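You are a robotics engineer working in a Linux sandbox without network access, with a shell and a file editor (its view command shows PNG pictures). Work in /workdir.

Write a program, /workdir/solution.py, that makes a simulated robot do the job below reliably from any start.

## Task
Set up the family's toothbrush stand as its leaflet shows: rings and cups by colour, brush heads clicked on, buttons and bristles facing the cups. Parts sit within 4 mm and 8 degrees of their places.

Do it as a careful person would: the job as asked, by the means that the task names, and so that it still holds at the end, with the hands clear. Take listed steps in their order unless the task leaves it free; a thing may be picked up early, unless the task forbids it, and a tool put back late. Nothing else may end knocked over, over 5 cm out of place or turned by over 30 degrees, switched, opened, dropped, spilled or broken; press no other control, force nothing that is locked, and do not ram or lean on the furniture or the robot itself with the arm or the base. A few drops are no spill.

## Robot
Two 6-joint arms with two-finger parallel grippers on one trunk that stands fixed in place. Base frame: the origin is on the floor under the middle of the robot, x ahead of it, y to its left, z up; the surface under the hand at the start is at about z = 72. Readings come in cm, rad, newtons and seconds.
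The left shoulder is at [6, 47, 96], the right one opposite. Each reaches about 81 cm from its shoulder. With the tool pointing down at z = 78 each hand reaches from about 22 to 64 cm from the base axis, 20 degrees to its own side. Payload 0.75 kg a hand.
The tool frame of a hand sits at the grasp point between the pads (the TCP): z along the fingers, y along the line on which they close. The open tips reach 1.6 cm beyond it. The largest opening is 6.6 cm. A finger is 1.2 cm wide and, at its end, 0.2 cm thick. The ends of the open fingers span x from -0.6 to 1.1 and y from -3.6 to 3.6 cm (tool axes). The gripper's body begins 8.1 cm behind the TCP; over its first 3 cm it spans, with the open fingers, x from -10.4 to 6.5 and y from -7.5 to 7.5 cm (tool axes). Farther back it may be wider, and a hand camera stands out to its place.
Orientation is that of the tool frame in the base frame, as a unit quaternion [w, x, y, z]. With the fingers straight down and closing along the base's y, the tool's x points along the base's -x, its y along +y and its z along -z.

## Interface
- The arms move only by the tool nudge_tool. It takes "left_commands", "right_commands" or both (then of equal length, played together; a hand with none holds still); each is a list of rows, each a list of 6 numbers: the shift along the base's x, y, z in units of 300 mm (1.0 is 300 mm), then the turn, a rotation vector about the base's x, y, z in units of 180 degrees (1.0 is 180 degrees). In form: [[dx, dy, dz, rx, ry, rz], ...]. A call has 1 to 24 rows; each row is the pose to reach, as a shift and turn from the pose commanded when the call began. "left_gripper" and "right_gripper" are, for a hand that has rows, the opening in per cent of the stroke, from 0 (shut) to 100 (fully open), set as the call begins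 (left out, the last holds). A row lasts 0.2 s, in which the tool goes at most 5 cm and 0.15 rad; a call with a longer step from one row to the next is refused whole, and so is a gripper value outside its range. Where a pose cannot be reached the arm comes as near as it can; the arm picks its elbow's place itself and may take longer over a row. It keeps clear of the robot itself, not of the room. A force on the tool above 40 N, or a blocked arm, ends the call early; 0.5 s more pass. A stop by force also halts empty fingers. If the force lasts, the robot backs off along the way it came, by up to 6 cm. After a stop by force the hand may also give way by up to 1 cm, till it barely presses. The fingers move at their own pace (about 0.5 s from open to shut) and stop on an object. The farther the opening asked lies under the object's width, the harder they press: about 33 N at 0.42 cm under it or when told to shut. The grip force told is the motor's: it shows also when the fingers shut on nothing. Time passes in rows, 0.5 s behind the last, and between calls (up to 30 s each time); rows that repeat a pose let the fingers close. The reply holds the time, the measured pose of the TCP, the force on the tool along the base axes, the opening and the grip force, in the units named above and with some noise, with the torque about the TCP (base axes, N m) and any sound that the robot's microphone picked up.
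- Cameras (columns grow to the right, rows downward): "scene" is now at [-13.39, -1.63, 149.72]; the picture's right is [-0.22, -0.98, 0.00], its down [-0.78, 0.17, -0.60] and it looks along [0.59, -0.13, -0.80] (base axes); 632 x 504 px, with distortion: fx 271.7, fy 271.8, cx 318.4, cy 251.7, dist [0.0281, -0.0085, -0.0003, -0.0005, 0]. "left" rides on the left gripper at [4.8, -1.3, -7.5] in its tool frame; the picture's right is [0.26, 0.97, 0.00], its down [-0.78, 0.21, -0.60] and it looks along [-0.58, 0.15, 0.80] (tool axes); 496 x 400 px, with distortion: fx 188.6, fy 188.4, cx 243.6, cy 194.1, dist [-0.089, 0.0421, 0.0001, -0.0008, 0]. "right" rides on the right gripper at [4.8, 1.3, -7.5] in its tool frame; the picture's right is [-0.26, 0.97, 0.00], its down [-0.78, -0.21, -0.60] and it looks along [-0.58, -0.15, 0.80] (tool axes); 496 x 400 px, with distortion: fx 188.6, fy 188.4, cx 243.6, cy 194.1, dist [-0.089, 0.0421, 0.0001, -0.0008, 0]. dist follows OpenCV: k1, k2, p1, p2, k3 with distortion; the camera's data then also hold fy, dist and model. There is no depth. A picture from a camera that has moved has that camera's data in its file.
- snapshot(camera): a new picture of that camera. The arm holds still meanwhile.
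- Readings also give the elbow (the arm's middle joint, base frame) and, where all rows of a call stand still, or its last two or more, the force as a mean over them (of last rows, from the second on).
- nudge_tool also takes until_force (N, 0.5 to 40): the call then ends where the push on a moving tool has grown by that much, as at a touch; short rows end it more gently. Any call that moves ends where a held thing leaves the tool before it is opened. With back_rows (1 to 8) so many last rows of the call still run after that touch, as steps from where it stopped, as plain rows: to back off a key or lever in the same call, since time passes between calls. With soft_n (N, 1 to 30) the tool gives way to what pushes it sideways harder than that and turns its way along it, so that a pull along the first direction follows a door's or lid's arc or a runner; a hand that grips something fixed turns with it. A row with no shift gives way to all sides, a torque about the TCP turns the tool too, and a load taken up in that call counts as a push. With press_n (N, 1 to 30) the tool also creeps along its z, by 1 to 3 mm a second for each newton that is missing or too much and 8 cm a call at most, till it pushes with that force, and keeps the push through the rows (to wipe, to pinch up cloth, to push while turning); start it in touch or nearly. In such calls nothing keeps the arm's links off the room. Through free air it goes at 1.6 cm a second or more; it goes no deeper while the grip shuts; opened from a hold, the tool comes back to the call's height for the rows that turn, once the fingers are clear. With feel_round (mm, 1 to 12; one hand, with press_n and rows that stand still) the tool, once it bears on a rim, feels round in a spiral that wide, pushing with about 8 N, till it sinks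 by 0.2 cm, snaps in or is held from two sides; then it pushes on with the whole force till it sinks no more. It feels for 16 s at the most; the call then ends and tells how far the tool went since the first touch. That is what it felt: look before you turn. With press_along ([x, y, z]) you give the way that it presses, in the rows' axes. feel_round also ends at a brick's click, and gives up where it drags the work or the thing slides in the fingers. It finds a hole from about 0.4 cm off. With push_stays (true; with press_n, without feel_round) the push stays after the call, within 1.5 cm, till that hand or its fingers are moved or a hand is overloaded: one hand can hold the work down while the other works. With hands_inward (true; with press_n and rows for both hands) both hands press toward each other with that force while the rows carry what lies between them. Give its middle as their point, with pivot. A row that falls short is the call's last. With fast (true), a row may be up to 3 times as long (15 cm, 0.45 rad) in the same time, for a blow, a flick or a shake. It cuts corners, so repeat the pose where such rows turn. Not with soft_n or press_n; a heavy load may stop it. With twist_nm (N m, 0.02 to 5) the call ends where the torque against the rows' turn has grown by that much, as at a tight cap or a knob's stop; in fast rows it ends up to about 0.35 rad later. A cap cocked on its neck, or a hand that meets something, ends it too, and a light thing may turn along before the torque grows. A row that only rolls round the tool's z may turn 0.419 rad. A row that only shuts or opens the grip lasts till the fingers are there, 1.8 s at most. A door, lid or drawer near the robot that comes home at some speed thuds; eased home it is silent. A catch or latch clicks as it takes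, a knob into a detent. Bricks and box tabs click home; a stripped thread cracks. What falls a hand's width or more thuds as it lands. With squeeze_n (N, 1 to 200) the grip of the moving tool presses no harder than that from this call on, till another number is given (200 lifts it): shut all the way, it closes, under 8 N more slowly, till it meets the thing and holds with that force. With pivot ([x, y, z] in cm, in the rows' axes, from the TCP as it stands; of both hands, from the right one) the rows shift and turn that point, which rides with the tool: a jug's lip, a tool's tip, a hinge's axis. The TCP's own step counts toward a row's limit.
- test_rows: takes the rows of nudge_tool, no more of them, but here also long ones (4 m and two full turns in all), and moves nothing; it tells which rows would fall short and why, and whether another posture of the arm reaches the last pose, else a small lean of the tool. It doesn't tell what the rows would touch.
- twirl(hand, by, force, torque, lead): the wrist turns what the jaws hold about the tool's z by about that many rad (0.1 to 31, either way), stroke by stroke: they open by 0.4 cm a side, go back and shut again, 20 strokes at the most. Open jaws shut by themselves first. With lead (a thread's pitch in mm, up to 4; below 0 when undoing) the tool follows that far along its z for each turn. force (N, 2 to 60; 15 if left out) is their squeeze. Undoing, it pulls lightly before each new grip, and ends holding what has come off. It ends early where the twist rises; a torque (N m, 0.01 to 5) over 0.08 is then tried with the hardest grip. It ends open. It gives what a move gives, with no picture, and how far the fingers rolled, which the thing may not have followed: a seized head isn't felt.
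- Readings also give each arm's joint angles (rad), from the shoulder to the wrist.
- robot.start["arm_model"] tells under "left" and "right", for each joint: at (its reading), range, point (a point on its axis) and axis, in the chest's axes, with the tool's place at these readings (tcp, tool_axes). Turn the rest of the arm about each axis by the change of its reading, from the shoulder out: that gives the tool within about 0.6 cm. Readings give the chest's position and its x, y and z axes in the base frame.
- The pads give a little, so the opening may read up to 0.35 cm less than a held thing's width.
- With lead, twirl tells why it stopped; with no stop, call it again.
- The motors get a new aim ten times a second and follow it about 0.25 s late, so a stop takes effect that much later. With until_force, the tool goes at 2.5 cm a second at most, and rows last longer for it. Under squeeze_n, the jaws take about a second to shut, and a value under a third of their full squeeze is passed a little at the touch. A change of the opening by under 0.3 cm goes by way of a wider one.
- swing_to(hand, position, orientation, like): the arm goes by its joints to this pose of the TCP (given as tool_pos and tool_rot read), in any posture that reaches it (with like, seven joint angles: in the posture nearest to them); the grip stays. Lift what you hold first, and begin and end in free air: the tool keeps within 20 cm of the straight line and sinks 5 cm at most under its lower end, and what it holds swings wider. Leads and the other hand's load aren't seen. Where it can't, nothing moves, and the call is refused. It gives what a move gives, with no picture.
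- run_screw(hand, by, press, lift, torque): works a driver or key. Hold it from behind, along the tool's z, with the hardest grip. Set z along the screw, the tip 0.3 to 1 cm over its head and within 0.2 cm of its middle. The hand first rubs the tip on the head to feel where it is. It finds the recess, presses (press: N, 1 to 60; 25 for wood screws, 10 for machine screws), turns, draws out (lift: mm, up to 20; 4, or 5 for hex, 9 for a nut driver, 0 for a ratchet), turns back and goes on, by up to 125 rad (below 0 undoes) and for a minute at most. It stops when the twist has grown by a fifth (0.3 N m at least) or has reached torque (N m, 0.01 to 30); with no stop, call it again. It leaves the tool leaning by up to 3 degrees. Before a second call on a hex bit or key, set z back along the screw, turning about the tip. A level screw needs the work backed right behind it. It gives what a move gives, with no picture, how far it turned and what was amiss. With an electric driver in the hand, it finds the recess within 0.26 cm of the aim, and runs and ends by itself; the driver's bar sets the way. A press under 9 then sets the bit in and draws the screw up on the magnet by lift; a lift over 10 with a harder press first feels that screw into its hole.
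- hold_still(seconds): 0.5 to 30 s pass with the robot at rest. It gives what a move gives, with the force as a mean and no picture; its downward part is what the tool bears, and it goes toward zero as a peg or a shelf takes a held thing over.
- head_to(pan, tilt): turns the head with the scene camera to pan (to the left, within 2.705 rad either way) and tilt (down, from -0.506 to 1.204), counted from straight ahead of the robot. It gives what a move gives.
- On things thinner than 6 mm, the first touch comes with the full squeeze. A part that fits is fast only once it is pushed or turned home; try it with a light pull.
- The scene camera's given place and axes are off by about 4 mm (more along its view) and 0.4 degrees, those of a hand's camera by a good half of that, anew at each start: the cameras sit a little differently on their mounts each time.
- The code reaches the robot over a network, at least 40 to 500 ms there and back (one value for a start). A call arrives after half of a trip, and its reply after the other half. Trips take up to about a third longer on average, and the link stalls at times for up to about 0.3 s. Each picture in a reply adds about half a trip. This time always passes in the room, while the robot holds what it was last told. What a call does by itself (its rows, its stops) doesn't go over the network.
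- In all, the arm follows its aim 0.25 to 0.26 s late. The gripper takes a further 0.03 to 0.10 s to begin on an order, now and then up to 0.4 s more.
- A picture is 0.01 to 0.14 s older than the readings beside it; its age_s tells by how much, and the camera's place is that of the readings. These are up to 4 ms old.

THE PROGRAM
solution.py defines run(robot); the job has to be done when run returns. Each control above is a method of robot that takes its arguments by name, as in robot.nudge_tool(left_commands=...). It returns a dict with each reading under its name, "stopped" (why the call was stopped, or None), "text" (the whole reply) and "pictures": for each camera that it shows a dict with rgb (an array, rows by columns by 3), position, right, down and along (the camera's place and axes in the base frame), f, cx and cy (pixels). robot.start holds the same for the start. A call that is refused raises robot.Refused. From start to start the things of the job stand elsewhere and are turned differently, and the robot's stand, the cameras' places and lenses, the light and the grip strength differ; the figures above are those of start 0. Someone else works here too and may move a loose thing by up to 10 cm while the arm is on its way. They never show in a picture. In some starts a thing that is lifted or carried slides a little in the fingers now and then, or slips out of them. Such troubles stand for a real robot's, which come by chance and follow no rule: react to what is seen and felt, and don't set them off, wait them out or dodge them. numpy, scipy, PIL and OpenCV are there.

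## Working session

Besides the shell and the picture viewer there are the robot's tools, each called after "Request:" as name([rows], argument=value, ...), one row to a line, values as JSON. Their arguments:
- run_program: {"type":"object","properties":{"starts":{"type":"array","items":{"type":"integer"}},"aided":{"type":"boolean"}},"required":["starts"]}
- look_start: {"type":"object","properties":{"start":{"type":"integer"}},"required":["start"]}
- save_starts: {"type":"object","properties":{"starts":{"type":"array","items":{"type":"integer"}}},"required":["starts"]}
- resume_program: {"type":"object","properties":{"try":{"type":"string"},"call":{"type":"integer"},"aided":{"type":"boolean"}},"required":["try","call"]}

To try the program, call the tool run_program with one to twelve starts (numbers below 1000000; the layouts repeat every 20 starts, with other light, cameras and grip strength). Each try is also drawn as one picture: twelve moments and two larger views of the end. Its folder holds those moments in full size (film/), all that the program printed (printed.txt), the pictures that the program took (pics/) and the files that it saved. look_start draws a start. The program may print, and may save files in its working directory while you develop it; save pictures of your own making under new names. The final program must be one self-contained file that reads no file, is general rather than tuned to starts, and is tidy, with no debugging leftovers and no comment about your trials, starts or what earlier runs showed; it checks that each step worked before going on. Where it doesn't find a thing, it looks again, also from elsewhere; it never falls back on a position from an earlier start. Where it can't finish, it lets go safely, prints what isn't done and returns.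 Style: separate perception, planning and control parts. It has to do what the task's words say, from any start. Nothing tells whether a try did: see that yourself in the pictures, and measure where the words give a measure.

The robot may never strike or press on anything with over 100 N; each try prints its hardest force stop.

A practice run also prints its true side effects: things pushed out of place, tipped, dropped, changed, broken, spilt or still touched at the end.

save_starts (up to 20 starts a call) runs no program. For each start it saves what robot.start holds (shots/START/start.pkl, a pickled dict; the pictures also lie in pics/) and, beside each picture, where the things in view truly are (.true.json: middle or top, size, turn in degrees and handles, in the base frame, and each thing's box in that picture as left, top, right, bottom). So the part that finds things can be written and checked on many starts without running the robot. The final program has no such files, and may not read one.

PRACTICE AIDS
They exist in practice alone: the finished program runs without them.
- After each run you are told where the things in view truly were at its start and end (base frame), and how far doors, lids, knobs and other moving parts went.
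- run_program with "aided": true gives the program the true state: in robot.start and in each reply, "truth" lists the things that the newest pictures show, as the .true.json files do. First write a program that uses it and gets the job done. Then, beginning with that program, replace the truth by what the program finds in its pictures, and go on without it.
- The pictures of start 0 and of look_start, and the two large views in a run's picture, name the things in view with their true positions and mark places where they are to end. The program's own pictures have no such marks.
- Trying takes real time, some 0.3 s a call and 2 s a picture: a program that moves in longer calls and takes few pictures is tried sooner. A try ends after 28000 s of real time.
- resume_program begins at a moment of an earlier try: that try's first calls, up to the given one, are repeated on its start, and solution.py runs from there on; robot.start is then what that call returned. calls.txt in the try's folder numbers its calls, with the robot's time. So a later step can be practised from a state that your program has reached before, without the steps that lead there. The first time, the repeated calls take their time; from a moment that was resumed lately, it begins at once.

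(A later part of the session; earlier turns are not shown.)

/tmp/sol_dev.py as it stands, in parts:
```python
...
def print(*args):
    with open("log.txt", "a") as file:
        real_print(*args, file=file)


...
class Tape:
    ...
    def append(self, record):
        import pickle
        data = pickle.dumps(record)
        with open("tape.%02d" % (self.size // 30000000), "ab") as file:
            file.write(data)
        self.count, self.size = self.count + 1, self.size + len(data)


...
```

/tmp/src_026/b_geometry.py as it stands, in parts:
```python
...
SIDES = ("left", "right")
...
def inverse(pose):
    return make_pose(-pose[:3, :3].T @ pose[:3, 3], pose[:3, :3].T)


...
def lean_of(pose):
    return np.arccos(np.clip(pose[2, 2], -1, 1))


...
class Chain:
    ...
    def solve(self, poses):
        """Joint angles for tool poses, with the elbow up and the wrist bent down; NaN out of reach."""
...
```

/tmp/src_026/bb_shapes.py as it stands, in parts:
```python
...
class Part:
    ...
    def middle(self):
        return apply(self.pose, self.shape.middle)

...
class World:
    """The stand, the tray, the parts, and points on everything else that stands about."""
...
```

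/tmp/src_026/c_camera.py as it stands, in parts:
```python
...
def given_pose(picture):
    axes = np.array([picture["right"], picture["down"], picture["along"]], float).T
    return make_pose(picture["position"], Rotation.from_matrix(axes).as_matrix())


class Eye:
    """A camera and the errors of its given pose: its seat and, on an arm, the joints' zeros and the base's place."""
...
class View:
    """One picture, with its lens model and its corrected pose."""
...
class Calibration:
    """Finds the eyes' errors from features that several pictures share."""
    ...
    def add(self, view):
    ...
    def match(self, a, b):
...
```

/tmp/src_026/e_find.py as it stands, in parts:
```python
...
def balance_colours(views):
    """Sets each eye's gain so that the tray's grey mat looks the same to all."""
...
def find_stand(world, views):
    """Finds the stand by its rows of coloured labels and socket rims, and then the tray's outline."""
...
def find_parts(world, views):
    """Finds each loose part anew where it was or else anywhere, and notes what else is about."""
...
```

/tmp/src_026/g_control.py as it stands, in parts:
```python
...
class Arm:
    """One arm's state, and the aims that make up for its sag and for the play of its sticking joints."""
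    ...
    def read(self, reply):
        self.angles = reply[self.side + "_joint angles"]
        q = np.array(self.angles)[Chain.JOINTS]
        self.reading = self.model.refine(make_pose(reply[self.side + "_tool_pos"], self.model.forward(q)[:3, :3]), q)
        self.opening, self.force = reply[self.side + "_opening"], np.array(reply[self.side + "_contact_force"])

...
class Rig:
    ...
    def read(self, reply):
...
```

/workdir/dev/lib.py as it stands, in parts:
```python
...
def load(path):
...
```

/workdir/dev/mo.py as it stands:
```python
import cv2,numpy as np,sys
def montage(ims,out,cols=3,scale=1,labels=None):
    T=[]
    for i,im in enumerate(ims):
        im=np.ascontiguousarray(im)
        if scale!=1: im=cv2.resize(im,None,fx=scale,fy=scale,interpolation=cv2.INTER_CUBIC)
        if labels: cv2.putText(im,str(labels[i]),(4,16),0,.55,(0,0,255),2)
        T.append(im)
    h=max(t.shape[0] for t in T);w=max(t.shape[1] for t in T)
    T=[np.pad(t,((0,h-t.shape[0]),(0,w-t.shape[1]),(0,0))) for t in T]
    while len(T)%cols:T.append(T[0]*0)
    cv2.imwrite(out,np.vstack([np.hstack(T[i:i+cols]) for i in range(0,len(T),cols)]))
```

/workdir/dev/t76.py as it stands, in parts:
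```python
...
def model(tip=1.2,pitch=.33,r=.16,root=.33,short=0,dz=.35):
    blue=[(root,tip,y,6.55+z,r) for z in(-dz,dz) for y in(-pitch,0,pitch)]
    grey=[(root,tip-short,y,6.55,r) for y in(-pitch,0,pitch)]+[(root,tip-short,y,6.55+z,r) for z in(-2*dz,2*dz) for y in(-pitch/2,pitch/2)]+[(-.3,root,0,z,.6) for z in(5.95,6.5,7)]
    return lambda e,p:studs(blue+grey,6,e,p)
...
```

```bash
cd /workdir; export OMP_NUM_THREADS=1 OPENBLAS_NUM_THREADS=1; cat > dev/final_views.py <<'E'
exec(open('/workdir/dev/lib.py').read())
from PIL import Image
import re
def pics_of(run):
    return sorted((int(re.match(r'\d+',f.split('/')[-1]).group()),f.split('_')[-1][:-4],f) for f in glob.glob(run+'/pics/*.png'))
def survey_views(run,first,arms,head,shift=(0,0,0)):
    P=[p for p in pics_of(run) if p[0]>=first][:23];V=[]
    for k,(n,side,f) in enumerate(P):
        p=json.load(open(f[:-3]+'json'));p['rgb']=np.array(Image.open(f).convert('RGB'))
        if side=='scene':v=View(p,head)
        else:
            a=arms[side];T=given_pose(p)@inverse(a.eye.mount);q=a.model.solve(T);v=View(p,a.eye,q,6.6)
        v.side=side;v.n=n;V.append(v)
    return V
def bearings(run,n):
    st=pickle.load(open(f'/workdir/shots/{n}/start.pkl','rb'));arms={s:Arm(s,st) for s in SIDES};head=Eye(st['pictures']['scene'])
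    V=survey_views(run,3,arms,head);c=Calibration([a.eye for a in arms.values()]+[head])
    for v in V:c.add(v)
    c.solve();balance_colours(V);w=World();find_stand(w,V);return arms,head,V,w
E
cat > dev/t146.py <<'E'
exec(open('/workdir/dev/final_views.py').read())
run='runs/026_start216';arms,head,V,w=bearings(run,216)
find_parts(w,V)
for p in w.parts:print(p,p.pose is not None and (p.middle.round(1),round(np.degrees(lean_of(p.pose)))))
print(w.tray[:3,3],w.tray_size,[a.eye.gain for a in arms.values()])
cv2.imwrite('/tmp/a.png',np.vstack([np.hstack([np.hstack([cv2.resize(v.rgb[...,::-1],(330,266)),np.array([(0,0,0),(255,0,0),(200,100,255),(0,200,0),(0,255,255),(0,120,255),(60,120,170),(255,255,255),(120,110,100),(80,0,80)],np.uint8)[cv2.resize(v.tints,(330,266),interpolation=0)]]) for v in V[i:i+2]]) for i in (2,6,14)]))
E
python3 dev/t146.py | grep -v "cand.*\(cup\|ring\|tube\|handle\)"
```

```text
stand 0.5319142 0.5690751399113232
  cand head 0.36 sup 0.19 mark 0.00 n 229 lean 0 [ 58.7 -22.3  73.1]
  cand head 0.35 sup 0.55 mark 0.22 n 389 lean 0 [38.5 11.4 73.1]
  cand head 0.36 sup 0.19 mark 0.00 n 229 lean 0 [ 58.7 -22.3  73.1]
  cand head 0.34 sup 0.63 mark 0.35 n 403 lean 1 [38.5 -9.5 73.1]
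  cand head 0.36 sup 0.19 mark 0.00 n 229 lean 0 [ 58.7 -22.3  73.1]
  cand head 0.31 sup 0.14 mark 0.00 n 394 lean 0 [ 59.  -26.9  72.2]
  cand head 0.29 sup 0.10 mark 0.00 n 369 lean 0 [ 31.3 -22.   73.2]
  cand head 0.29 sup 0.09 mark 0.22 n 323 lean 8 [ 59.3 -15.5  72.9]
  cand head 0.28 sup 0.32 mark 0.00 n 428 lean 1 [ 65.7 -16.6  72.2]
  cand head 0.36 sup 0.19 mark 0.00 n 229 lean 0 [ 58.7 -22.3  73.1]
  cand head 0.31 sup 0.14 mark 0.00 n 394 lean 0 [ 59.  -26.9  72.2]
  cand head 0.29 sup 0.10 mark 0.00 n 369 lean 0 [ 31.3 -22.   73.2]
  cand head 0.29 sup 0.09 mark 0.22 n 323 lean 8 [ 59.3 -15.5  72.9]
  cand head 0.28 sup 0.32 mark 0.00 n 428 lean 1 [ 65.7 -16.6  72.2]
  cand head 0.36 sup 0.19 mark 0.00 n 229 lean 0 [ 58.7 -22.3  73.1]
  cand head 0.31 sup 0.11 mark 0.01 n 407 lean 14 [58.5 -6.5 75.5]
  cand head 0.31 sup 0.14 mark 0.00 n 394 lean 0 [ 59.  -26.9  72.2]
  cand head 0.29 sup 0.10 mark 0.00 n 369 lean 0 [ 31.3 -22.   73.2]
  cand head 0.49 sup 0.24 mark 0.00 n 489 lean 89 [ 57.5 -26.8  73. ]
  cand head 0.48 sup 0.38 mark 0.00 n 438 lean 90 [ 61.  -26.6  72.9]
  cand head 0.43 sup 0.18 mark 0.00 n 439 lean 68 [ 60.2 -27.4  73.1]
  cand head 0.42 sup 0.31 mark 0.00 n 492 lean 89 [ 38.  -26.6  73. ]
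  cand head 0.41 sup 0.17 mark 0.00 n 484 lean 87 [ 30.5 -21.5  74.3]
  cand head 0.41 sup 0.24 mark 0.00 n 505 lean 97 [ 30.  -23.6  74.5]
  cand head 0.38 sup 0.01 mark 0.01 n 105 lean 84 [56.5 15.4 73.6]
  cand head 0.38 sup 0.35 mark 0.00 n 464 lean 91 [ 34.  -26.7  73.1]
  cand head 0.38 sup 0.24 mark 0.12 n 446 lean 85 [ 48.4 -10.6  74.4]
  cand head 0.37 sup 0.18 mark 0.20 n 484 lean 80 [61.3 15.7 73.1]
  cand head 0.36 sup 0.19 mark 0.00 n 229 lean 0 [ 58.7 -22.3  73.1]
  cand head 0.31 sup 0.11 mark 0.01 n 407 lean 14 [58.5 -6.5 75.5]
  cand head 0.29 sup 0.05 mark 0.00 n 375 lean 0 [ 58.9 -25.7  73.2]
  cand head 0.29 sup 0.10 mark 0.00 n 369 lean 0 [ 31.3 -22.   73.2]
  cand head 0.46 sup 0.04 mark 0.00 n 445 lean 83 [ 56.3 -24.9  73.8]
  cand head 0.46 sup 0.07 mark 0.00 n 412 lean 76 [ 59.8 -25.1  73.7]
  cand head 0.42 sup 0.31 mark 0.00 n 492 lean 89 [ 38.  -26.6  73. ]
  cand head 0.41 sup 0.17 mark 0.00 n 484 lean 87 [ 30.5 -21.5  74.3]
  cand head 0.41 sup 0.24 mark 0.00 n 505 lean 97 [ 30.  -23.6  74.5]
  cand head 0.38 sup 0.01 mark 0.01 n 105 lean 84 [56.5 15.4 73.6]
  cand head 0.38 sup 0.35 mark 0.00 n 464 lean 91 [ 34.  -26.7  73.1]
  cand head 0.38 sup 0.24 mark 0.12 n 446 lean 85 [ 48.4 -10.6  74.4]
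  cand head 0.37 sup 0.18 mark 0.20 n 484 lean 80 [61.3 15.7 73.1]
  cand head 0.36 sup 0.06 mark 0.00 n 438 lean 91 [ 58.2 -15.2  74.6]
handle (array([52. , 27. , 80.3]), 0)
handle (array([57.5, 21.8, 80.3]), 0)
handle (array([ 57.4, -20.7,  80.1]), 0)
handle (array([ 51.9, -25.4,  80.2]), 0)
blue ring (array([28.7, -3.8, 73.5]), 0)
pink ring (array([33.7,  7.9, 73.6]), 0)
green ring (array([31.5, -8. , 73.5]), 0)
yellow ring (array([28.5,  5.9, 73.6]), 0)
head (array([38.5, 11.4, 76.9]), 0)
head (array([38.5, -9.6, 76.9]), 1)
head (array([ 57.2, -27. ,  72.9]), 90)
head (array([ 37.8, -27.1,  73.1]), 91)
orange tube (array([ 34.7, -39.6,  78.6]), 0)
blue cup (array([ 44.4, -20.8,  77. ]), 1)
pink cup (array([30.7, 22. , 77. ]), 1)
green cup (array([41.6, 25.4, 76.9]), 1)
yellow cup (array([ 28.8, -14.7,  77. ]), 1)
[44.781  1.819 73.163] [16.264 27.689] [array([1.299, 1.281, 1.321]), array([1.169, 1.207, 1.289])]
```

View /tmp/a.png

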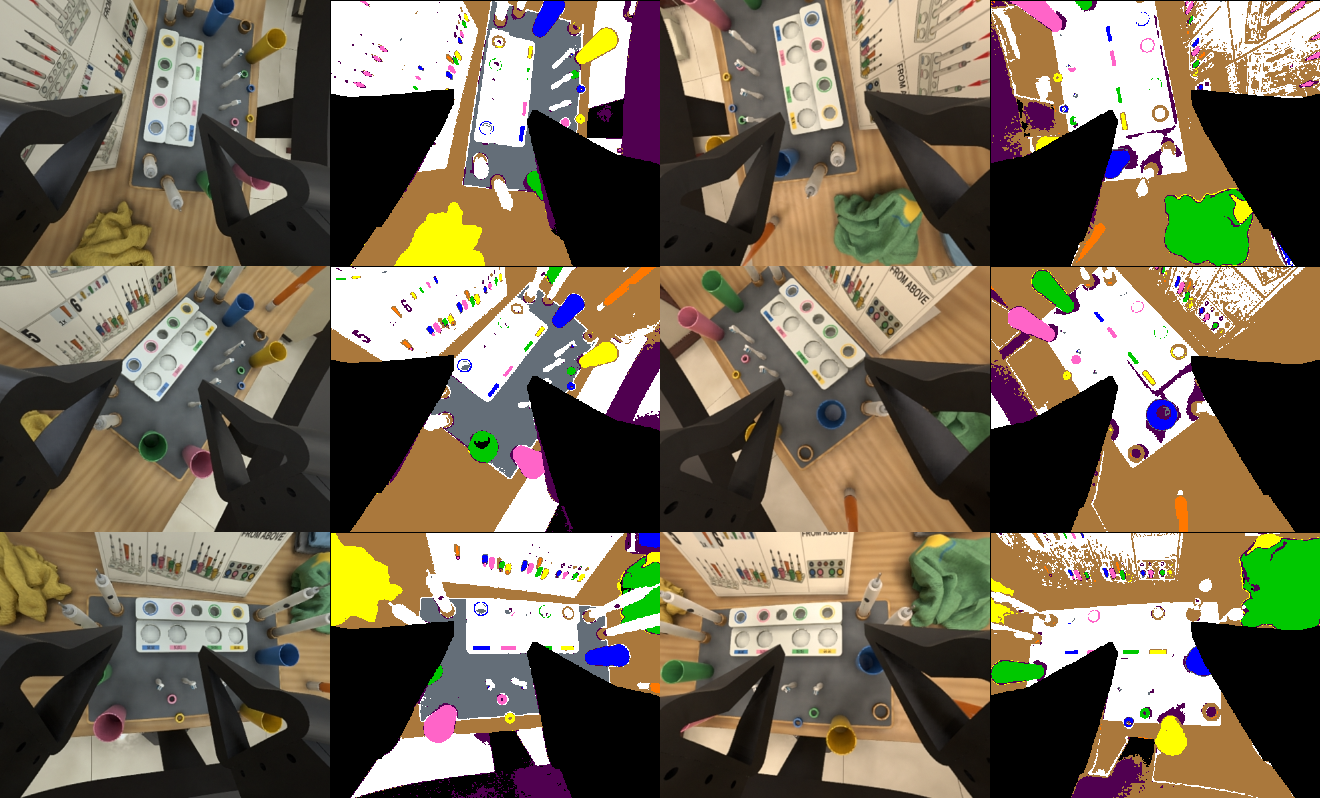

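```bash
cd /workdir; ls; cmp solution.py /tmp/solution_026.py && echo same; wc -l solution.py src/*; ls runs | tail -15
```

```text
build.py
dev
mont.py
pics
runs
shots
solution.py
src
start0
tab.py
same
  2600 solution.py
    17 src/a_head.py
   177 src/b_geometry.py
   377 src/bb_shapes.py
   217 src/c_camera.py
   196 src/d_fit.py
   410 src/e_find.py
   478 src/f_plan.py
   219 src/g_control.py
   543 src/h_task.py
  5234 total
025_start207
025_start208
025_start209
026_start210
026_start211
026_start212
026_start213
026_start214
026_start215
026_start216
026_start217
026_start218
026_start219
026_start225
026_start229
```

```bash
cd /workdir; cat dev/heads.py; export OMP_NUM_THREADS=1 OPENBLAS_NUM_THREADS=1; python3 dev/heads.py 026 210:57,-4.2 211:57,5.9 212:57,-4.2 213:57,16.2 214:57,0.9 215:62,18.3 215:62,11.1 216:57,6.1 217:57,8.3 218:57,-4.2 219:57,11.2 225:62,-14.1 229:62,-16.2
```

```text
# last close front view of a given spot in each run
import sys,glob,json,re,cv2,numpy as np
def crop(run,P,half=4.0,size=260):
    best=None
    for f in glob.glob(run+'/pics/*.json'):
        if 'scene' in f or 'true' in f:continue
        c=json.load(open(f));n=int(re.match(r'\d+',f.split('/')[-1]).group())
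        d=np.array(P)-c['position'];r=np.linalg.norm(d);l=np.array([c['right'],c['down'],c['along']])@d
        if l[2]>0 and r<27 and np.hypot(*l[:2])/l[2]<.45 and d[0]/np.hypot(*d[:2])>.85 and (best is None or n>best[0]):best=n,f,l,c
    n,f,l,c=best;im=cv2.imread(f[:-4]+'png');u=c['cx']+c['f']*l[0]/l[2];v=c['cy']+c['f']*l[1]/l[2];s=size/(2*half*c['f']/l[2])
    flip=-1 if c['down'][2]>0 else 1
    M=np.array([[s*flip,0,size/2-s*flip*u],[0,s*flip,size*.75-s*flip*v]])
    o=cv2.warpAffine(im,M,(size,int(size*1.5)),flags=cv2.INTER_CUBIC);cv2.putText(o,run[-3:]+' '+f.split('/')[-1][:-5],(3,15),0,.5,(0,0,255),2);return o
ims=[crop(glob.glob('runs/%s_start%s'%(sys.argv[1],a.split(':')[0]))[0],[float(x) for x in a.split(':')[1].split(',')]+[88.5],4.5) for a in sys.argv[2:]]
while len(ims)%5:ims.append(ims[0]*0)
cv2.imwrite('/tmp/a.png',np.vstack([np.hstack(ims[i:i+5]) for i in range(0,len(ims),5)]))
```

```bash
cd /workdir; cat src/c_camera.py; cat src/e_find.py
```

```text
# ======================================================================================
# Perception: cameras and their calibration
# ======================================================================================

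TINTS = ("unseen",) + COLOURS + ("orange", "wood", "pale", "mat", "other")


def sample(image, pixels, method=cv2.INTER_LINEAR):
    grid = np.asarray(pixels, np.float32)
    flat = grid.reshape(-1, 2)
    padded = np.zeros((len(flat) // 512 + 1, 512, 2), np.float32)
    padded.reshape(-1, 2)[:len(flat)] = flat
    values = cv2.remap(image, padded, None, method, borderMode=cv2.BORDER_REPLICATE)
    return values.reshape(padded.size // 2, -1)[:len(flat)].reshape(grid.shape[:-1] + image.shape[2:])


def given_pose(picture):
    axes = np.array([picture["right"], picture["down"], picture["along"]], float).T
    return make_pose(picture["position"], Rotation.from_matrix(axes).as_matrix())


class Eye:
    """A camera and the errors of its given pose: its seat and, on an arm, the joints' zeros and the base's place."""

    def __init__(self, picture, model=None, tool=None):
        self.model, self.gain = model, np.ones(3)
        self.mount = inverse(tool) @ given_pose(picture) if model else None
        self.spread = np.repeat([0.15, 0.004, 0.04, 0.04, 0.4] if model else [0.4, 0.007], 3)
        self.correct(np.zeros(len(self.spread)))

    def correct(self, errors):
        self.errors, self.zeros = errors, errors[6:12]
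        self.chain = self.model.corrected(self.zeros, errors[12:]) if self.model else None
        self.seat = self.mount @ twist(errors[:6]) if self.model else None


class View:
    """One picture, with its lens model and its corrected pose."""

    def __init__(self, picture, eye, joints=None, opening=None):
        self.rgb = np.ascontiguousarray(picture["rgb"], np.uint8)
        self.eye, self.opening, self.given = eye, opening, given_pose(picture)
        self.focal = picture["f"]
        self.matrix = np.array([[picture["f"], 0, picture["cx"]],
                                [0, picture.get("fy", picture["f"]), picture["cy"]], [0, 0, 1.0]])
        self.distortion = np.array(picture.get("dist", np.zeros(5)), float)
        self.joints = eye.model.refine(self.given @ inverse(eye.mount), joints) if eye.model else None
        self.features, self.screens = None, []
        self.doubt = 0.03 if eye.chain else 0.15
        self.update()

    def update(self):
        eye = self.eye
        if eye.chain:
            self.tool = eye.chain.forward(self.joints + eye.zeros)
            self.pose = self.tool @ eye.seat
        else:
            self.pose = self.given @ twist(eye.errors)
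        self.position = self.pose[:3, 3]

    def moved(self, shift, doubt):
        view = copy.copy(self)
        view.pose, view.position, view.doubt = shifted(self.pose, shift), self.position + shift, doubt
        return view

    def sensitivity(self):
        """How the camera shifts and turns with each of its eye's errors."""
        seat = np.kron(np.eye(2), self.pose[:3, :3])
        if not self.eye.chain:
            return seat
        return np.hstack([seat, self.eye.chain.jacobian(self.joints + self.eye.zeros, self.position), np.eye(6, 3)])

    def project(self, points):
        """Pixels of points; those behind or far beside the camera land outside the picture."""
        local = (np.asarray(points) - self.position) @ self.pose[:3, :3]
        depth = np.maximum(local[..., 2], 1e-3)
        x, y = np.clip(local[..., 0] / depth, -3, 3), np.clip(local[..., 1] / depth, -3, 3)
        k1, k2, p1, p2, k3 = self.distortion
        r2 = x * x + y * y
        near = np.minimum(r2, 3.5)
        gain = 1 + near * (k1 + near * (k2 + near * k3))
        u = x * gain + 2 * p1 * x * y + p2 * (r2 + 2 * x * x)
        v = y * gain + p1 * (r2 + 2 * y * y) + 2 * p2 * x * y
        return np.stack([self.matrix[0, 0] * u + self.matrix[0, 2], self.matrix[1, 1] * v + self.matrix[1, 2]], -1)

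    def local_rays(self, pixels):
        pixels = np.asarray(pixels, float).reshape(-1, 1, 2)
        flat = cv2.undistortPointsIter(pixels, self.matrix, self.distortion, None, None, (3, 25, 1e-8))
        return unit(np.c_[flat.reshape(-1, 2), np.ones(len(pixels))])

    def shows(self, pixels):
        """Which pixels lie in the picture and clear of the camera's own fingers."""
        height, width = self.rgb.shape[:2]
        u, v = np.rint(pixels[..., 0]).astype(int), np.rint(pixels[..., 1]).astype(int)
        inside = (u >= 2) & (v >= 2) & (u < width - 2) & (v < height - 2)
        return inside & ~self.blocked[np.clip(v, 0, height - 1), np.clip(u, 0, width - 1)]

    def sees(self, points, screens=()):
        seen = self.shows(self.project(points))
        for screen in self.screens + list(screens):
            if seen.any():
                seen[seen] = ~screen.hides(points[seen], self.position)
        return seen

    def colours_at(self, points):
        return sample(self.rgb, self.project(points)) * self.eye.gain

    @cached_property
    def tints(self):
        """For each pixel, its index in TINTS."""
        smooth = cv2.GaussianBlur(self.rgb * self.eye.gain.astype(np.float32), (0, 0), 0.6)
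        hue, saturation, value = cv2.split(cv2.cvtColor(smooth / 255, cv2.COLOR_RGB2HSV))
        warm = smooth[..., 0] > 0.95 * smooth[..., 2]
        rules = {"unseen": self.blocked | (value < 0.13),
                 "blue": (hue > 195) & (hue < 240) & (saturation > 0.26),
                 "pink": ((hue > 305) | (hue < 10)) & (saturation > 0.2),
                 "green": (hue > 90) & (hue < 170) & (saturation > 0.22),
                 "yellow": (hue < 68) & ((hue > 39) & (saturation > 0.4) | (hue > 34) & (saturation > 0.72)),
                 "orange": (hue < 32) & (saturation > 0.62),
                 "wood": (hue > 18) & (hue < 50) & (saturation > np.where(value > 0.72, 0.17, 0.27)),
                 "pale": (saturation < 0.27) & (value > 0.36) & (warm | (value > 0.66)),
                 "mat": (saturation < 0.18) & (value > 0.28) & ~warm,
                 "other": np.ones_like(warm)}
        tints = np.select([rules[name] for name in TINTS], range(len(TINTS))).astype(np.uint8)
        tints[[0, -1]] = tints[:, [0, -1]] = 0
        return tints

    def tints_at(self, points):
        return sample(self.tints, self.project(points), cv2.INTER_NEAREST)

    @cached_property
    def blocked(self):
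        mask = np.zeros(self.rgb.shape[:2], np.uint8)
        if self.eye.chain:
            for corners in Hand.fingers(self.opening):
                wires = [np.linspace(a, b, 8) for a, b in itertools.combinations(corners, 2)]
                local = apply(inverse(self.eye.seat), np.vstack(wires))
                local = local[local[:, 2] > 0.3 * np.linalg.norm(local, axis=1)]
                if len(local) > 2:
                    hull = cv2.convexHull((local[:, :2] / local[:, 2:]).astype(np.float32))[:, 0]
                    rim = np.linspace(hull, np.roll(hull, -1, axis=0), 6, axis=1).reshape(-1, 2)
                    pixels = self.project(apply(self.pose, np.c_[rim, np.ones(len(rim))]))
                    cv2.fillPoly(mask, [np.rint(pixels).astype(np.int32)], 1)
        return cv2.dilate(mask, np.ones((5, 5))) > 0

    @cached_property
    def scharr(self):
        smooth = cv2.GaussianBlur(self.rgb.astype(np.float32), (0, 0), 0.5)
        return [cv2.Scharr(smooth, cv2.CV_32F, dx, 1 - dx).astype(np.int16) for dx in (1, 0)]

    def gradients_at(self, pixels):
        return [sample(image, pixels, cv2.INTER_CUBIC) / np.float32(32) for image in self.scharr]


class Calibration:
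    """Finds the eyes' errors from features that several pictures share."""

    def __init__(self, eyes):
        self.eyes = list(eyes)
        self.views, self.pairs = [], []
        self.sift = cv2.SIFT_create(nfeatures=900, contrastThreshold=0.012)

    def add(self, view):
        gray = cv2.cvtColor(view.rgb, cv2.COLOR_RGB2GRAY)
        mask = cv2.erode((~view.blocked).astype(np.uint8), np.ones((9, 9))) if view.eye.chain else None
        keys, words = self.sift.detectAndCompute(gray, mask)
        if words is None or len(keys) < 10:
            return
        rays = view.local_rays(np.array([k.pt for k in keys]) - 0.25)
        noise = np.maximum(1.0, np.array([k.size for k in keys]) / 4) * 0.3 / view.focal * np.sqrt(rays[:, 2] ** 3)
        view.features = rays, np.sqrt(words / words.sum(axis=1, keepdims=True)), noise
        for other in self.views:
            if np.linalg.norm(other.position - view.position) > 2.5:
                self.match(view, other)
        self.views.append(view)

    def match(self, a, b):
        likeness = a.features[1] @ b.features[1].T
        rows, best = np.arange(len(likeness)), likeness.argmax(axis=1)
        mutual = likeness.argmax(axis=0)[best] == rows
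        first = 1.0001 - likeness[rows, best]
        likeness[rows, best] = 0
        good = mutual & (first < 0.6 * (1.0001 - likeness.max(axis=1)))
        i, j = rows[good], best[good]
        if len(i) >= 12:
            self.pairs.append((a, b, a.features[0][i], b.features[0][j], np.hypot(a.features[2][i], b.features[2][j])))

    def solve(self, slack=60.0):
        """Makes matched rays meet; slack is the first tolerance, in units of the features' noise."""
        ends = np.cumsum([len(e.errors) for e in self.eyes])
        part = {e: slice(end - len(e.errors), end) for e, end in zip(self.eyes, ends)}
        prior = np.concatenate([e.spread for e in self.eyes]) ** -2.0
        for step in range(int(np.log(slack) / np.log(1.3)) + 6):
            scale = max(1.5, slack / 1.3 ** step)
            errors = np.concatenate([e.errors for e in self.eyes])
            hessian, gradient = np.diag(prior), prior * errors
            moves = {v: v.sensitivity() for v in self.views}
            for a, b, rays_a, rays_b, noise in self.pairs:
                ra, rb, base = rays_a @ a.pose[:3, :3].T, rays_b @ b.pose[:3, :3].T, b.position - a.position
                normal_a, normal_b, cross = np.cross(base, ra), np.cross(rb, base), np.cross(ra, rb)
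                norm = np.sqrt((normal_a ** 2 + normal_b ** 2).sum(axis=1) / 2 + 0.01 * base @ base) * noise
                miss = cross @ base / norm
                rows = np.zeros((len(miss), len(errors)))
                along = cross - np.outer(cross @ base, base) / (base @ base)
                rows[:, part[a.eye]] += np.c_[-along, np.cross(ra, normal_b)] @ moves[a]
                rows[:, part[b.eye]] += np.c_[along, np.cross(rb, normal_a)] @ moves[b]
                rows /= norm[:, None]
                weight = 0.3 / (1 + (miss / scale) ** 2) ** 2 / max(1.0, scale / 4) ** 2
                hessian += rows.T @ (rows * weight[:, None])
                gradient += rows.T @ (miss * weight)
            errors -= np.linalg.solve(hessian, gradient)
            for eye in self.eyes:
                eye.correct(errors[part[eye]].copy())
            for view in self.views:
                view.update()


# ======================================================================================
# Perception: finding the stand and the parts
# ======================================================================================

def balance_colours(views):
    """Sets each eye's gain so that the tray's grey mat looks the same to all."""
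    middle = np.array([(x, y, 72.5) for x in range(32, 52) for y in range(-18, 19)], float)
    for eye in {view.eye for view in views}:
        rgb = np.vstack([sample(v.rgb, v.project(middle[v.sees(middle)])) for v in views if v.eye is eye]).astype(float)
        grey = rgb[(rgb[:, 0] < 1.08 * rgb[:, 2]) & (np.ptp(rgb, axis=1) < 0.25 * rgb[:, 1]) & (rgb[:, 1] > 55)]
        if len(grey) > 50:
            darker = grey[grey[:, 1] < 1.25 * np.percentile(grey[:, 1], 35)]
            eye.gain = np.array([108, 113, 118]) / darker[:, 1].mean() / np.median(darker / darker[:, 1:2], axis=0)


def resting(shape, turn):
    """The pose in which a shape, turned about so, rests on the level z = 0 with its middle over the origin."""
    across = np.cross(UP, turn[:, 2])
    turns = [rotation(across * pitch) @ turn for pitch in rad(np.arange(-8, 9))]
    turn = min(turns, key=lambda t: t[2] @ shape.middle - (shape.cloud @ t[2]).min())
    return make_pose(np.r_[-turn[:2] @ shape.middle, -(shape.cloud @ turn[2]).min()], turn)


def contrast(within, round_about):
    return within / within.sum() - round_about / round_about.sum()


class Votes:
    """For each cell of a grid over the table, the share of the views that see each tint there."""

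    CELL = 0.45

    def __init__(self, views, floor, layers):
        """floor gives the height of the lowest layer at the grid's points."""
        x, y = np.meshgrid(np.arange(18, 82, self.CELL), np.arange(-58, 54, self.CELL), indexing="ij")
        self.base = np.stack([x, y, 0 * x], -1)
        self.base[..., 2] = floor(self.base)
        self.cells = self.base + UP * self.CELL * np.arange(layers)[:, None, None, None]
        counts = np.zeros((len(TINTS),) + self.cells.shape[:3], np.uint8)
        for view in views:
            tints = np.array([view.tints_at(layer) for layer in self.cells])
            for index, count in enumerate(counts):
                count += tints == index
        self.seen = len(views) - counts[0]
        self.shares = {name: count / (self.seen + np.float32(0.7)) for name, count in zip(TINTS, counts)}

    def match(self, tint, kernel):
        return sum(cv2.filter2D(layer, -1, weights, borderType=cv2.BORDER_REPLICATE)
                   for layer, weights in zip(self.shares[tint], kernel) if weights.any())

    def offsets(self, reach, layers):
        steps = np.arange(-int(reach / self.CELL), int(reach / self.CELL) + 1) * self.CELL
        z, x, y = np.meshgrid(np.arange(layers) * self.CELL, steps, steps, indexing="ij")
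        return np.stack([x, y, z], -1)

    def candidates(self, shape, tint, poses, count):
        """The best places for a shape that is of the tint within and of other tints round about."""
        scores = []
        for pose in poses:
            local = apply(inverse(pose), self.offsets(shape.extent + 1.5, len(self.cells)) + UP * self.CELL)
            distance = shape.distance(local)
            within = (distance < 0.02) & (local[..., 2] > shape.plain[0]) & (local[..., 2] < shape.plain[1])
            round_about = (distance > 0.45) & (distance < 1.2)
            if shape is RING and pose[2, 2] > 0.9:
                within &= distance > -0.6
                round_about[2:] = False
            scores.append(self.match(tint, contrast(within, round_about)))
        best, which = np.max(scores, axis=0), np.argmax(scores, axis=0)
        peaks = np.argwhere(best >= cv2.dilate(best, np.ones((7, 7))))
        peaks = sorted(map(tuple, peaks), key=lambda cell: -best[cell])[:count]
        return [(best[cell], shifted(poses[which[cell]], self.base[cell] - UP * self.CELL)) for cell in peaks]

    def forget(self, part):
< truncated lines 293-381 >
...e_tray(pose[:3, 3])) > 1.5
        rise, lean = (0.06, 0.01) if level else (0.5 * doubt, 0.4 * doubt)
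        return freedom((doubt, doubt, rise), (lean, lean, 0), pose[:3, :3])
    if level:
        return freedom((doubt, doubt, 0.06), (0.008, 0.008, 0.8 * doubt * (shape is TUBE and front)))
    return freedom(doubt, 0.3 * doubt * np.array([1, 1, 2 * (shape is TUBE and front)]), pose[:3, :3])


def locate(world, part, pose, views, doubt=0.3, front=True):
    """Fits a part that rests about at pose."""
    shape, screens = part.shape, screens_near(world, pose, part)
    views = best_views(views, pose, shape, screens)
    fits = [Fit(shape, start, views, play_of(world, part, start, doubt, front), screens=screens)
            for start in (pose, *perches(world, shape, pose))]
    fit = max(fits, key=lambda fit: fit.support + 0.03 * (fit is fits[0] and part.pose is pose))
    level = min(world.stand[2, 3] + np.array([STAND.TRAY, STAND.TABLE]), key=lambda z: abs(z - fit.pose[2, 3]))
    if shape is RING and lean_of(fit.pose) < 0.22 and abs(level - fit.pose[2, 3]) < 0.6:
        flat = upright((*apply(fit.pose, shape.middle)[:2], level))
        fit = Fit(shape, flat, views, freedom((doubt, doubt, 0.06), (0.01, 0.01, 0)), screens=screens)
        fit.pose[2, 3] = max(fit.pose[2, 3], level - 0.1)
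    return find_front(fit, shape, views, screens, 0.02) if front else fit


def locate_near(world, part, view):
    """Fits a part before the hand.  How a ring leans is not told by one view against all the others."""
    fit = locate(world, part, part.pose, [view], 0.15 if part.seated else 0.25, front=False)
    if part.shape is RING and misfit(RING, fit.pose, part.pose).lean > 0.25 and fit.support > 0.25:
        part.views.append(view)
        return locate(world, part, part.pose, part.views)
    return fit


def farther(world, ring, views):
    """How much farther from the last of these views a ring is than the ground under it is thought to be."""
    fit = Fit(RING, ring.pose, views, freedom(0.5, (0.005, 0.005, 0)), screens=screens_near(world, ring.pose, ring))
    ray = unit(ring.middle - views[-1].position)
    return ray * np.clip((fit.pose - ring.pose)[:3, 3] @ ray, 0, 0.5) * (fit.support > 0.55)


def locate_held(world, part, tool, gripped, views):
    """Fits a part between the fingers, where it may have slid down or swung about their axis since it was gripped.

    Also tells whether it plainly lies otherwise than it did then.
    """
    across, both = tool[:3, 1], len(views) > 1
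    upward = unit(UP - across * across[2])
    axes, pivot = np.c_[np.cross(across, upward), across, upward], apply(tool, (0.3, 0, 0.6))
    columns = freedom((0.18 if both else 0.08, 0.08, 0.35), (0.012, 0.12 if both and part.shape is not HEAD else 0.04, 0.012), axes)
    if part.shape is TUBE and both:
        columns = np.c_[columns, np.r_[0, 0, 0, 0.1 * part.pose[:3, 2]]]
    options = dict(pivot=pivot, screens=screens_near(world, part.pose, part))
    first = patient_fit(part.shape, tool @ gripped, views, columns, **options)
    slides = (0, 1, 2, 3, 4.2) if part.shape in (HANDLE, TUBE) and lean_of(part.pose) < 0.6 else (0,)
    others = [Fit(part.shape, shifted(part.pose, -slide * part.pose[:3, 2]), views, columns, **options) for slide in slides]
    best = max(others, key=lambda fit: fit.support + 0.015 * (fit is others[0]))
    DEBUG["slides"] = [first] + others  #DBG
    fit = best if best.support > first.support + 0.04 else first
    if fit.support < 0.42:
        columns = freedom((0.3, 0.08, 0.35), (0.012, 0.12, 0.012), axes)
        swings = (make_pose(pivot, rotation(across * angle)) @ make_pose(-pivot) for angle in rad([-52, -34, -16, 16, 34, 52]))
        swung = max((Fit(part.shape, swing @ part.pose, views, columns, **options) for swing in swings),
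                    key=lambda other: other.support * (other.count > max(60, 0.6 * fit.count)))
        print("   swung %.2f n %d against %.2f n %d" % (swung.support, swung.count, fit.support, fit.count), part, np.degrees(difference(swung.pose, part.pose)[3:] @ across).round())  #DBG
        if swung.count > 60 and swung.support > max(fit.support + 0.12, 0.42):
            return swung, True
    return fit, both and best.support > first.support + 0.08


def roll_of_held(pose, view):
    """By how much a held head is turned about its axis from this pose, as the hand's own camera sees it; None if it can't."""
    if abs(bearing_of(view, pose)) > rad(38):
        return None
    view = view.moved(np.zeros(3), 0.001)
    view.blocked, view.screens = np.zeros_like(view.blocked), []
    fit = Fit(HEAD, pose, [view], freedom((0.02, 0.08, 0.02), (0.015, 0.005, 0.015), view.tool[:3, :3]), pivot=apply(pose, UP * 1.5))
    turned, merit = turn_to_mark(HEAD, fit.pose, [view], reach=rad(20))
    return yaw_of(inverse(fit.pose) @ turned) if merit > 0.7 else None


def locate_goal(world, part, views):
    """Where the part's place is by these views, the views aligned on what bears it, and whether that may be there at all."""
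    handle, goal = world.bearer(part), world.goal(part)
    point, screens, doubts = goal[:3, 3], screens_near(world, goal, handle), [view.doubt for view in views]
    if handle:
        columns = freedom(0.25, (0.008, 0.008, 0))
        fit = Fit(HANDLE, handle.pose, views, columns, screens=screens)
        shift, moved = triangulate(HANDLE, handle.pose, views, doubts, point, screens)
        other = Fit(HANDLE, shifted(handle.pose, shift), moved, columns, screens=screens, search=False)
        fit, views = (other, moved) if other.support > fit.support else (fit, views)
    else:
        fit = Fit(STAND, world.stand, views, freedom(0.25, (0, 0, 0.006)), pivot=point, screens=screens)
    print("   goal fit %.2f n %d" % (fit.support, fit.count), (world.goal(part, bearer=fit.pose) - goal)[:3, 3].round(2), [s.round(2) for s in fit.slips.values()], handle and fit is other)  #DBG
    if fit.support < 0.25:
        return goal, views, not handle or fit.support > 0.2 or fit.count < 60
    shift, views = 0, [fit.aligned(view) for view in views]
    if part.shape in (HANDLE, TUBE):
        shift, views = triangulate(STAND.socket(apply(inverse(world.stand), point)), fit.pose, views, doubts, point, screens)
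        shift -= UP * STAND.RIM
        print("   socket", shift.round(2))  #DBG
    return shifted(world.goal(part, bearer=fit.pose), shift), views, True


def locate_seated(world, part, views):
    """Fits a part that should sit in its place; its pose is told as it lies to what bears it."""
    goal, views, _ = locate_goal(world, part, [view.moved(np.zeros(3), 0.2) for view in views])
    screens = screens_near(world, goal, part)
    lean = {RING: 0.1, HEAD: 0.015 if part.clicked else 0.05}.get(part.shape, 0.02)
    columns = freedom(0.2, (lean, lean, 0.1 * (part.shape is TUBE)))
    fit = patient_fit(part.shape, upright(goal[:3, 3], yaw_of(part.pose)), views, columns, screens=screens)
    find_front(fit, part.shape, views, screens, 0.3)
    fit.pose = shifted(fit.pose, (world.goal(part) - goal)[:3, 3])
    return fit


def presence(world, part, view):
    """The share of a part's outline that a view shows in the part's tint; None if the view can't tell."""
    shape = part.shape
    cloud = shape.cloud[(shape.cloud[:, 2] >= shape.plain[0]) & (shape.cloud[:, 2] <= min(shape.plain[1], SHOULDER))]
    points = apply(part.pose, cloud[::max(1, len(cloud) // 60)])
    seen = view.sees(points, [world] + world.known(part))
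    if seen.mean() < 0.6 or np.linalg.norm(view.position - part.middle) > view.focal * shape.radius / (6 if view.eye.chain else 1.8):
        return None
    tinted = cv2.dilate((view.tints == TINTS.index(part.colour)).astype(np.uint8), np.ones((3, 3)))
    return sample(tinted, view.project(points[seen]), cv2.INTER_NEAREST).mean()


def gone(world, parts, views):
    """Those of the parts that these views should show and don't."""
    shares = {part: [share for view in views if (share := presence(world, part, view)) is not None] for part in parts}
    if any(s and min(s) < 0.5 for s in shares.values()): print("   presence", " ".join("%s%s:%s" % (p.shape.kind[:2], p.colour[0].upper() * (p.colour != "pale"), "/".join("%.0f" % (x * 10) for x in s)) for p, s in shares.items() if s and min(s) < 0.5))  #DBG
    return [part for part, seen in shares.items() if seen and max(seen) < 0.25]


def standing_poses(shape):
    return [upright((0, 0, 0), rad(yaw)) for yaw in (range(0, 180, 20) if shape is TUBE else [0])]


def lying_poses(shape):
    return [resting(shape, rotation(UP * rad(yaw)) @ rotation([0, np.pi / 2, 0])) for yaw in range(0, 360, 15)]


class Flanks:
    """How well one view shows edges along both sides of a rod that runs through each of some points."""

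    def __init__(self, view, points, radius):
        grey = cv2.GaussianBlur(view.rgb.mean(axis=2, dtype=np.float32), (0, 0), 1.0)
        self.gradient = np.dstack([cv2.Scharr(grey, cv2.CV_32F, dx, 1 - dx, scale=1 / 32) for dx in (1, 0)])
        self.seen = view.sees(points) & (np.linalg.norm(points - view.position, axis=1) < view.focal / 4)
        points = points[self.seen]
        self.pixels, self.rays = view.project(points), unit(points - view.position)
        self.slopes = np.stack([view.project(points + radius * axis) - self.pixels for axis in np.eye(3)], -1)

    def along(self, axis):
        way = unit(self.slopes @ axis)
        side = (self.slopes @ unit(np.cross(axis, self.rays))[..., None])[..., 0]
        gx, gy = np.moveaxis(sample(self.gradient, [self.pixels + side, self.pixels - side]), -1, 0)
        clean = np.maximum(np.abs(gy * way[:, 0] - gx * way[:, 1]) - 1.5 * np.abs(gx * way[:, 0] + gy * way[:, 1]) - 0.5, 0)
        strength = np.zeros(len(self.seen))
        strength[self.seen] = np.sqrt((clean / (clean + 3)).prod(axis=0))
        return strength


def fallen_handles(world, views, count):
    """Likely poses of a handle whose colour doesn't set it off, as on the stand, or that lies propped up on something."""
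    votes = Votes(views, lambda points: world.stand[2, 3] + STAND.TABLE + 1, 16)
    room = (votes.shares["pale"] > 0.45) & (votes.cells[..., 2] > world.ground(votes.base) + 0.7) & (world.inside_tray(votes.base) > -6)
    cells, points, options = np.argwhere(room), votes.cells[room], []
    flanks = [Flanks(view, points, HANDLE.radius) for view in views]
    answer = np.zeros(room.shape, np.float32)
    for heading in rad(np.arange(0, 180, 6)):
        way = rotation(UP * heading)[:, 0]
        answer[room] = sum(each.along(way) for each in flanks) / (sum(each.seen for each in flanks) + 1.0)
        hopeful = np.argsort(-answer[room])[:len(points) // 5]
        for axis in unit(way + UP * np.arange(-0.56, 0.6, 0.08)[:, None]):
            steps = np.rint(np.outer(np.arange(-5, 6), np.roll(axis, 1)) / votes.CELL).astype(int)
            scores = answer[tuple(np.clip(cells[hopeful, None] + steps, 0, np.array(room.shape) - 1).T)].mean(axis=0)
            options += [(scores[i], points[hopeful[i]], axis) for i in np.argsort(-scores)[:12]]
    for _ in range(count):
        if options:
            _, point, axis = max(options, key=lambda option: option[0])
            options = [o for o in options if abs(o[2] @ axis) < 0.96 or np.linalg.norm(np.cross(o[1] - point, axis)) > 1.2]
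            for way, offset in itertools.product((axis, -axis), (-1, 0, 1)):
                across = unit(np.cross(way, UP))
                yield make_pose(point - way * (SHOULDER / 2 + offset), np.c_[across, np.cross(way, across), way])


def apart(world, part, pose):
    """Whether no other part is known to be where this one would be."""
    return all(other.distance(apply(pose, part.shape.middle)) > 0 for other in world.known(part) if other is not world.bearer(part))


def weigh(world, part, score, pose, views):
    """How likely a part is about at a pose for which the colours give this score, and its fitted pose."""
    if score < 0.15:
        return 0, None
    fit = locate(world, part, pose, views)
    print("  cand", part, "%.2f sup %.2f mark %.2f n %d lean %.0f" % (score, fit.support, fit.mark, fit.count, np.degrees(lean_of(fit.pose))), fit.pose[:3, 3].round(1))  #DBG
    if fit.support < 0.3 or not apart(world, part, fit.pose):
        return 0, None
    return fit.merit + score / 2 - 0.2 * world.on_stand(pose[:3, 3]), fit.pose


def find_standing(world, part, votes, views):
    """The pose of a part that plainly stands on the tray or the table, or None."""
    options = votes.candidates(part.shape, part.colour, standing_poses(part.shape), 6)
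    fits = (weigh(world, part, score, pose, views) for score, pose in options if not world.on_stand(pose[:3, 3]))
    return next((pose for likelihood, pose in fits if likelihood > 0.65), None)


def find_anyhow(world, part, votes, views):
    """The likeliest pose of a part that may stand, lie or have dropped into its place, or None."""
    options = (votes.candidates(part.shape, part.colour, standing_poses(part.shape), 4)
               + votes.candidates(part.shape, part.colour, lying_poses(part.shape), 10))
    if world.has_place(part.shape, part.place):
        options.append((0.55, world.goal(part)))
    likelihood, pose = max((weigh(world, part, *option, views) for option in options), key=lambda fit: fit[0])
    return pose if likelihood > 0.52 else None


def find_fallen(world, part, votes, views):
    """The likeliest pose of a handle by its outline alone, or None."""
    fits = (locate(world, part, pose, views) for pose in (fallen_handles(world, views, 5) if part.shape is HANDLE else ()))
    fit = max((fit for fit in fits if apart(world, part, fit.pose)), key=lambda fit: fit.merit, default=None)
    return fit.pose if fit and fit.merit > 0.44 else None


def find_parts(world, views):
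    """Finds each loose part anew where it was or else anywhere, and notes what else is about."""
    for part in world.known():
        fit = locate(world, part, part.pose, views)
        print("  again", part, part.seated, "%.2f mark %.2f n %d" % (fit.support, fit.mark, fit.count))  #DBG
        if part.seated and fit.count > 60 and fit.support < 0.22:
            world.unseat(part)
        if not part.seated and fit.merit > 0.42 + 0.08 * world.on_stand(part.pose[:3, 3]):
            part.pose = fit.pose
        elif not part.seated:
            part.pose, part.faint, part.clicked, part.studied = None, False, False, False
    votes = Votes(views, lambda points: world.ground(points) + Votes.CELL, 34)
    for part in world.known():
        votes.forget(part)
    for find, shape in itertools.product((find_standing, find_anyhow, find_fallen), (CUP, TUBE, HANDLE, HEAD, RING)):
        for part in world.parts:
            if part.shape is shape and part.pose is None:
                part.pose = find(world, part, votes, views)
                if part.pose is not None:
                    votes.forget(part)
    world.clutter = votes.clutter(world)
```

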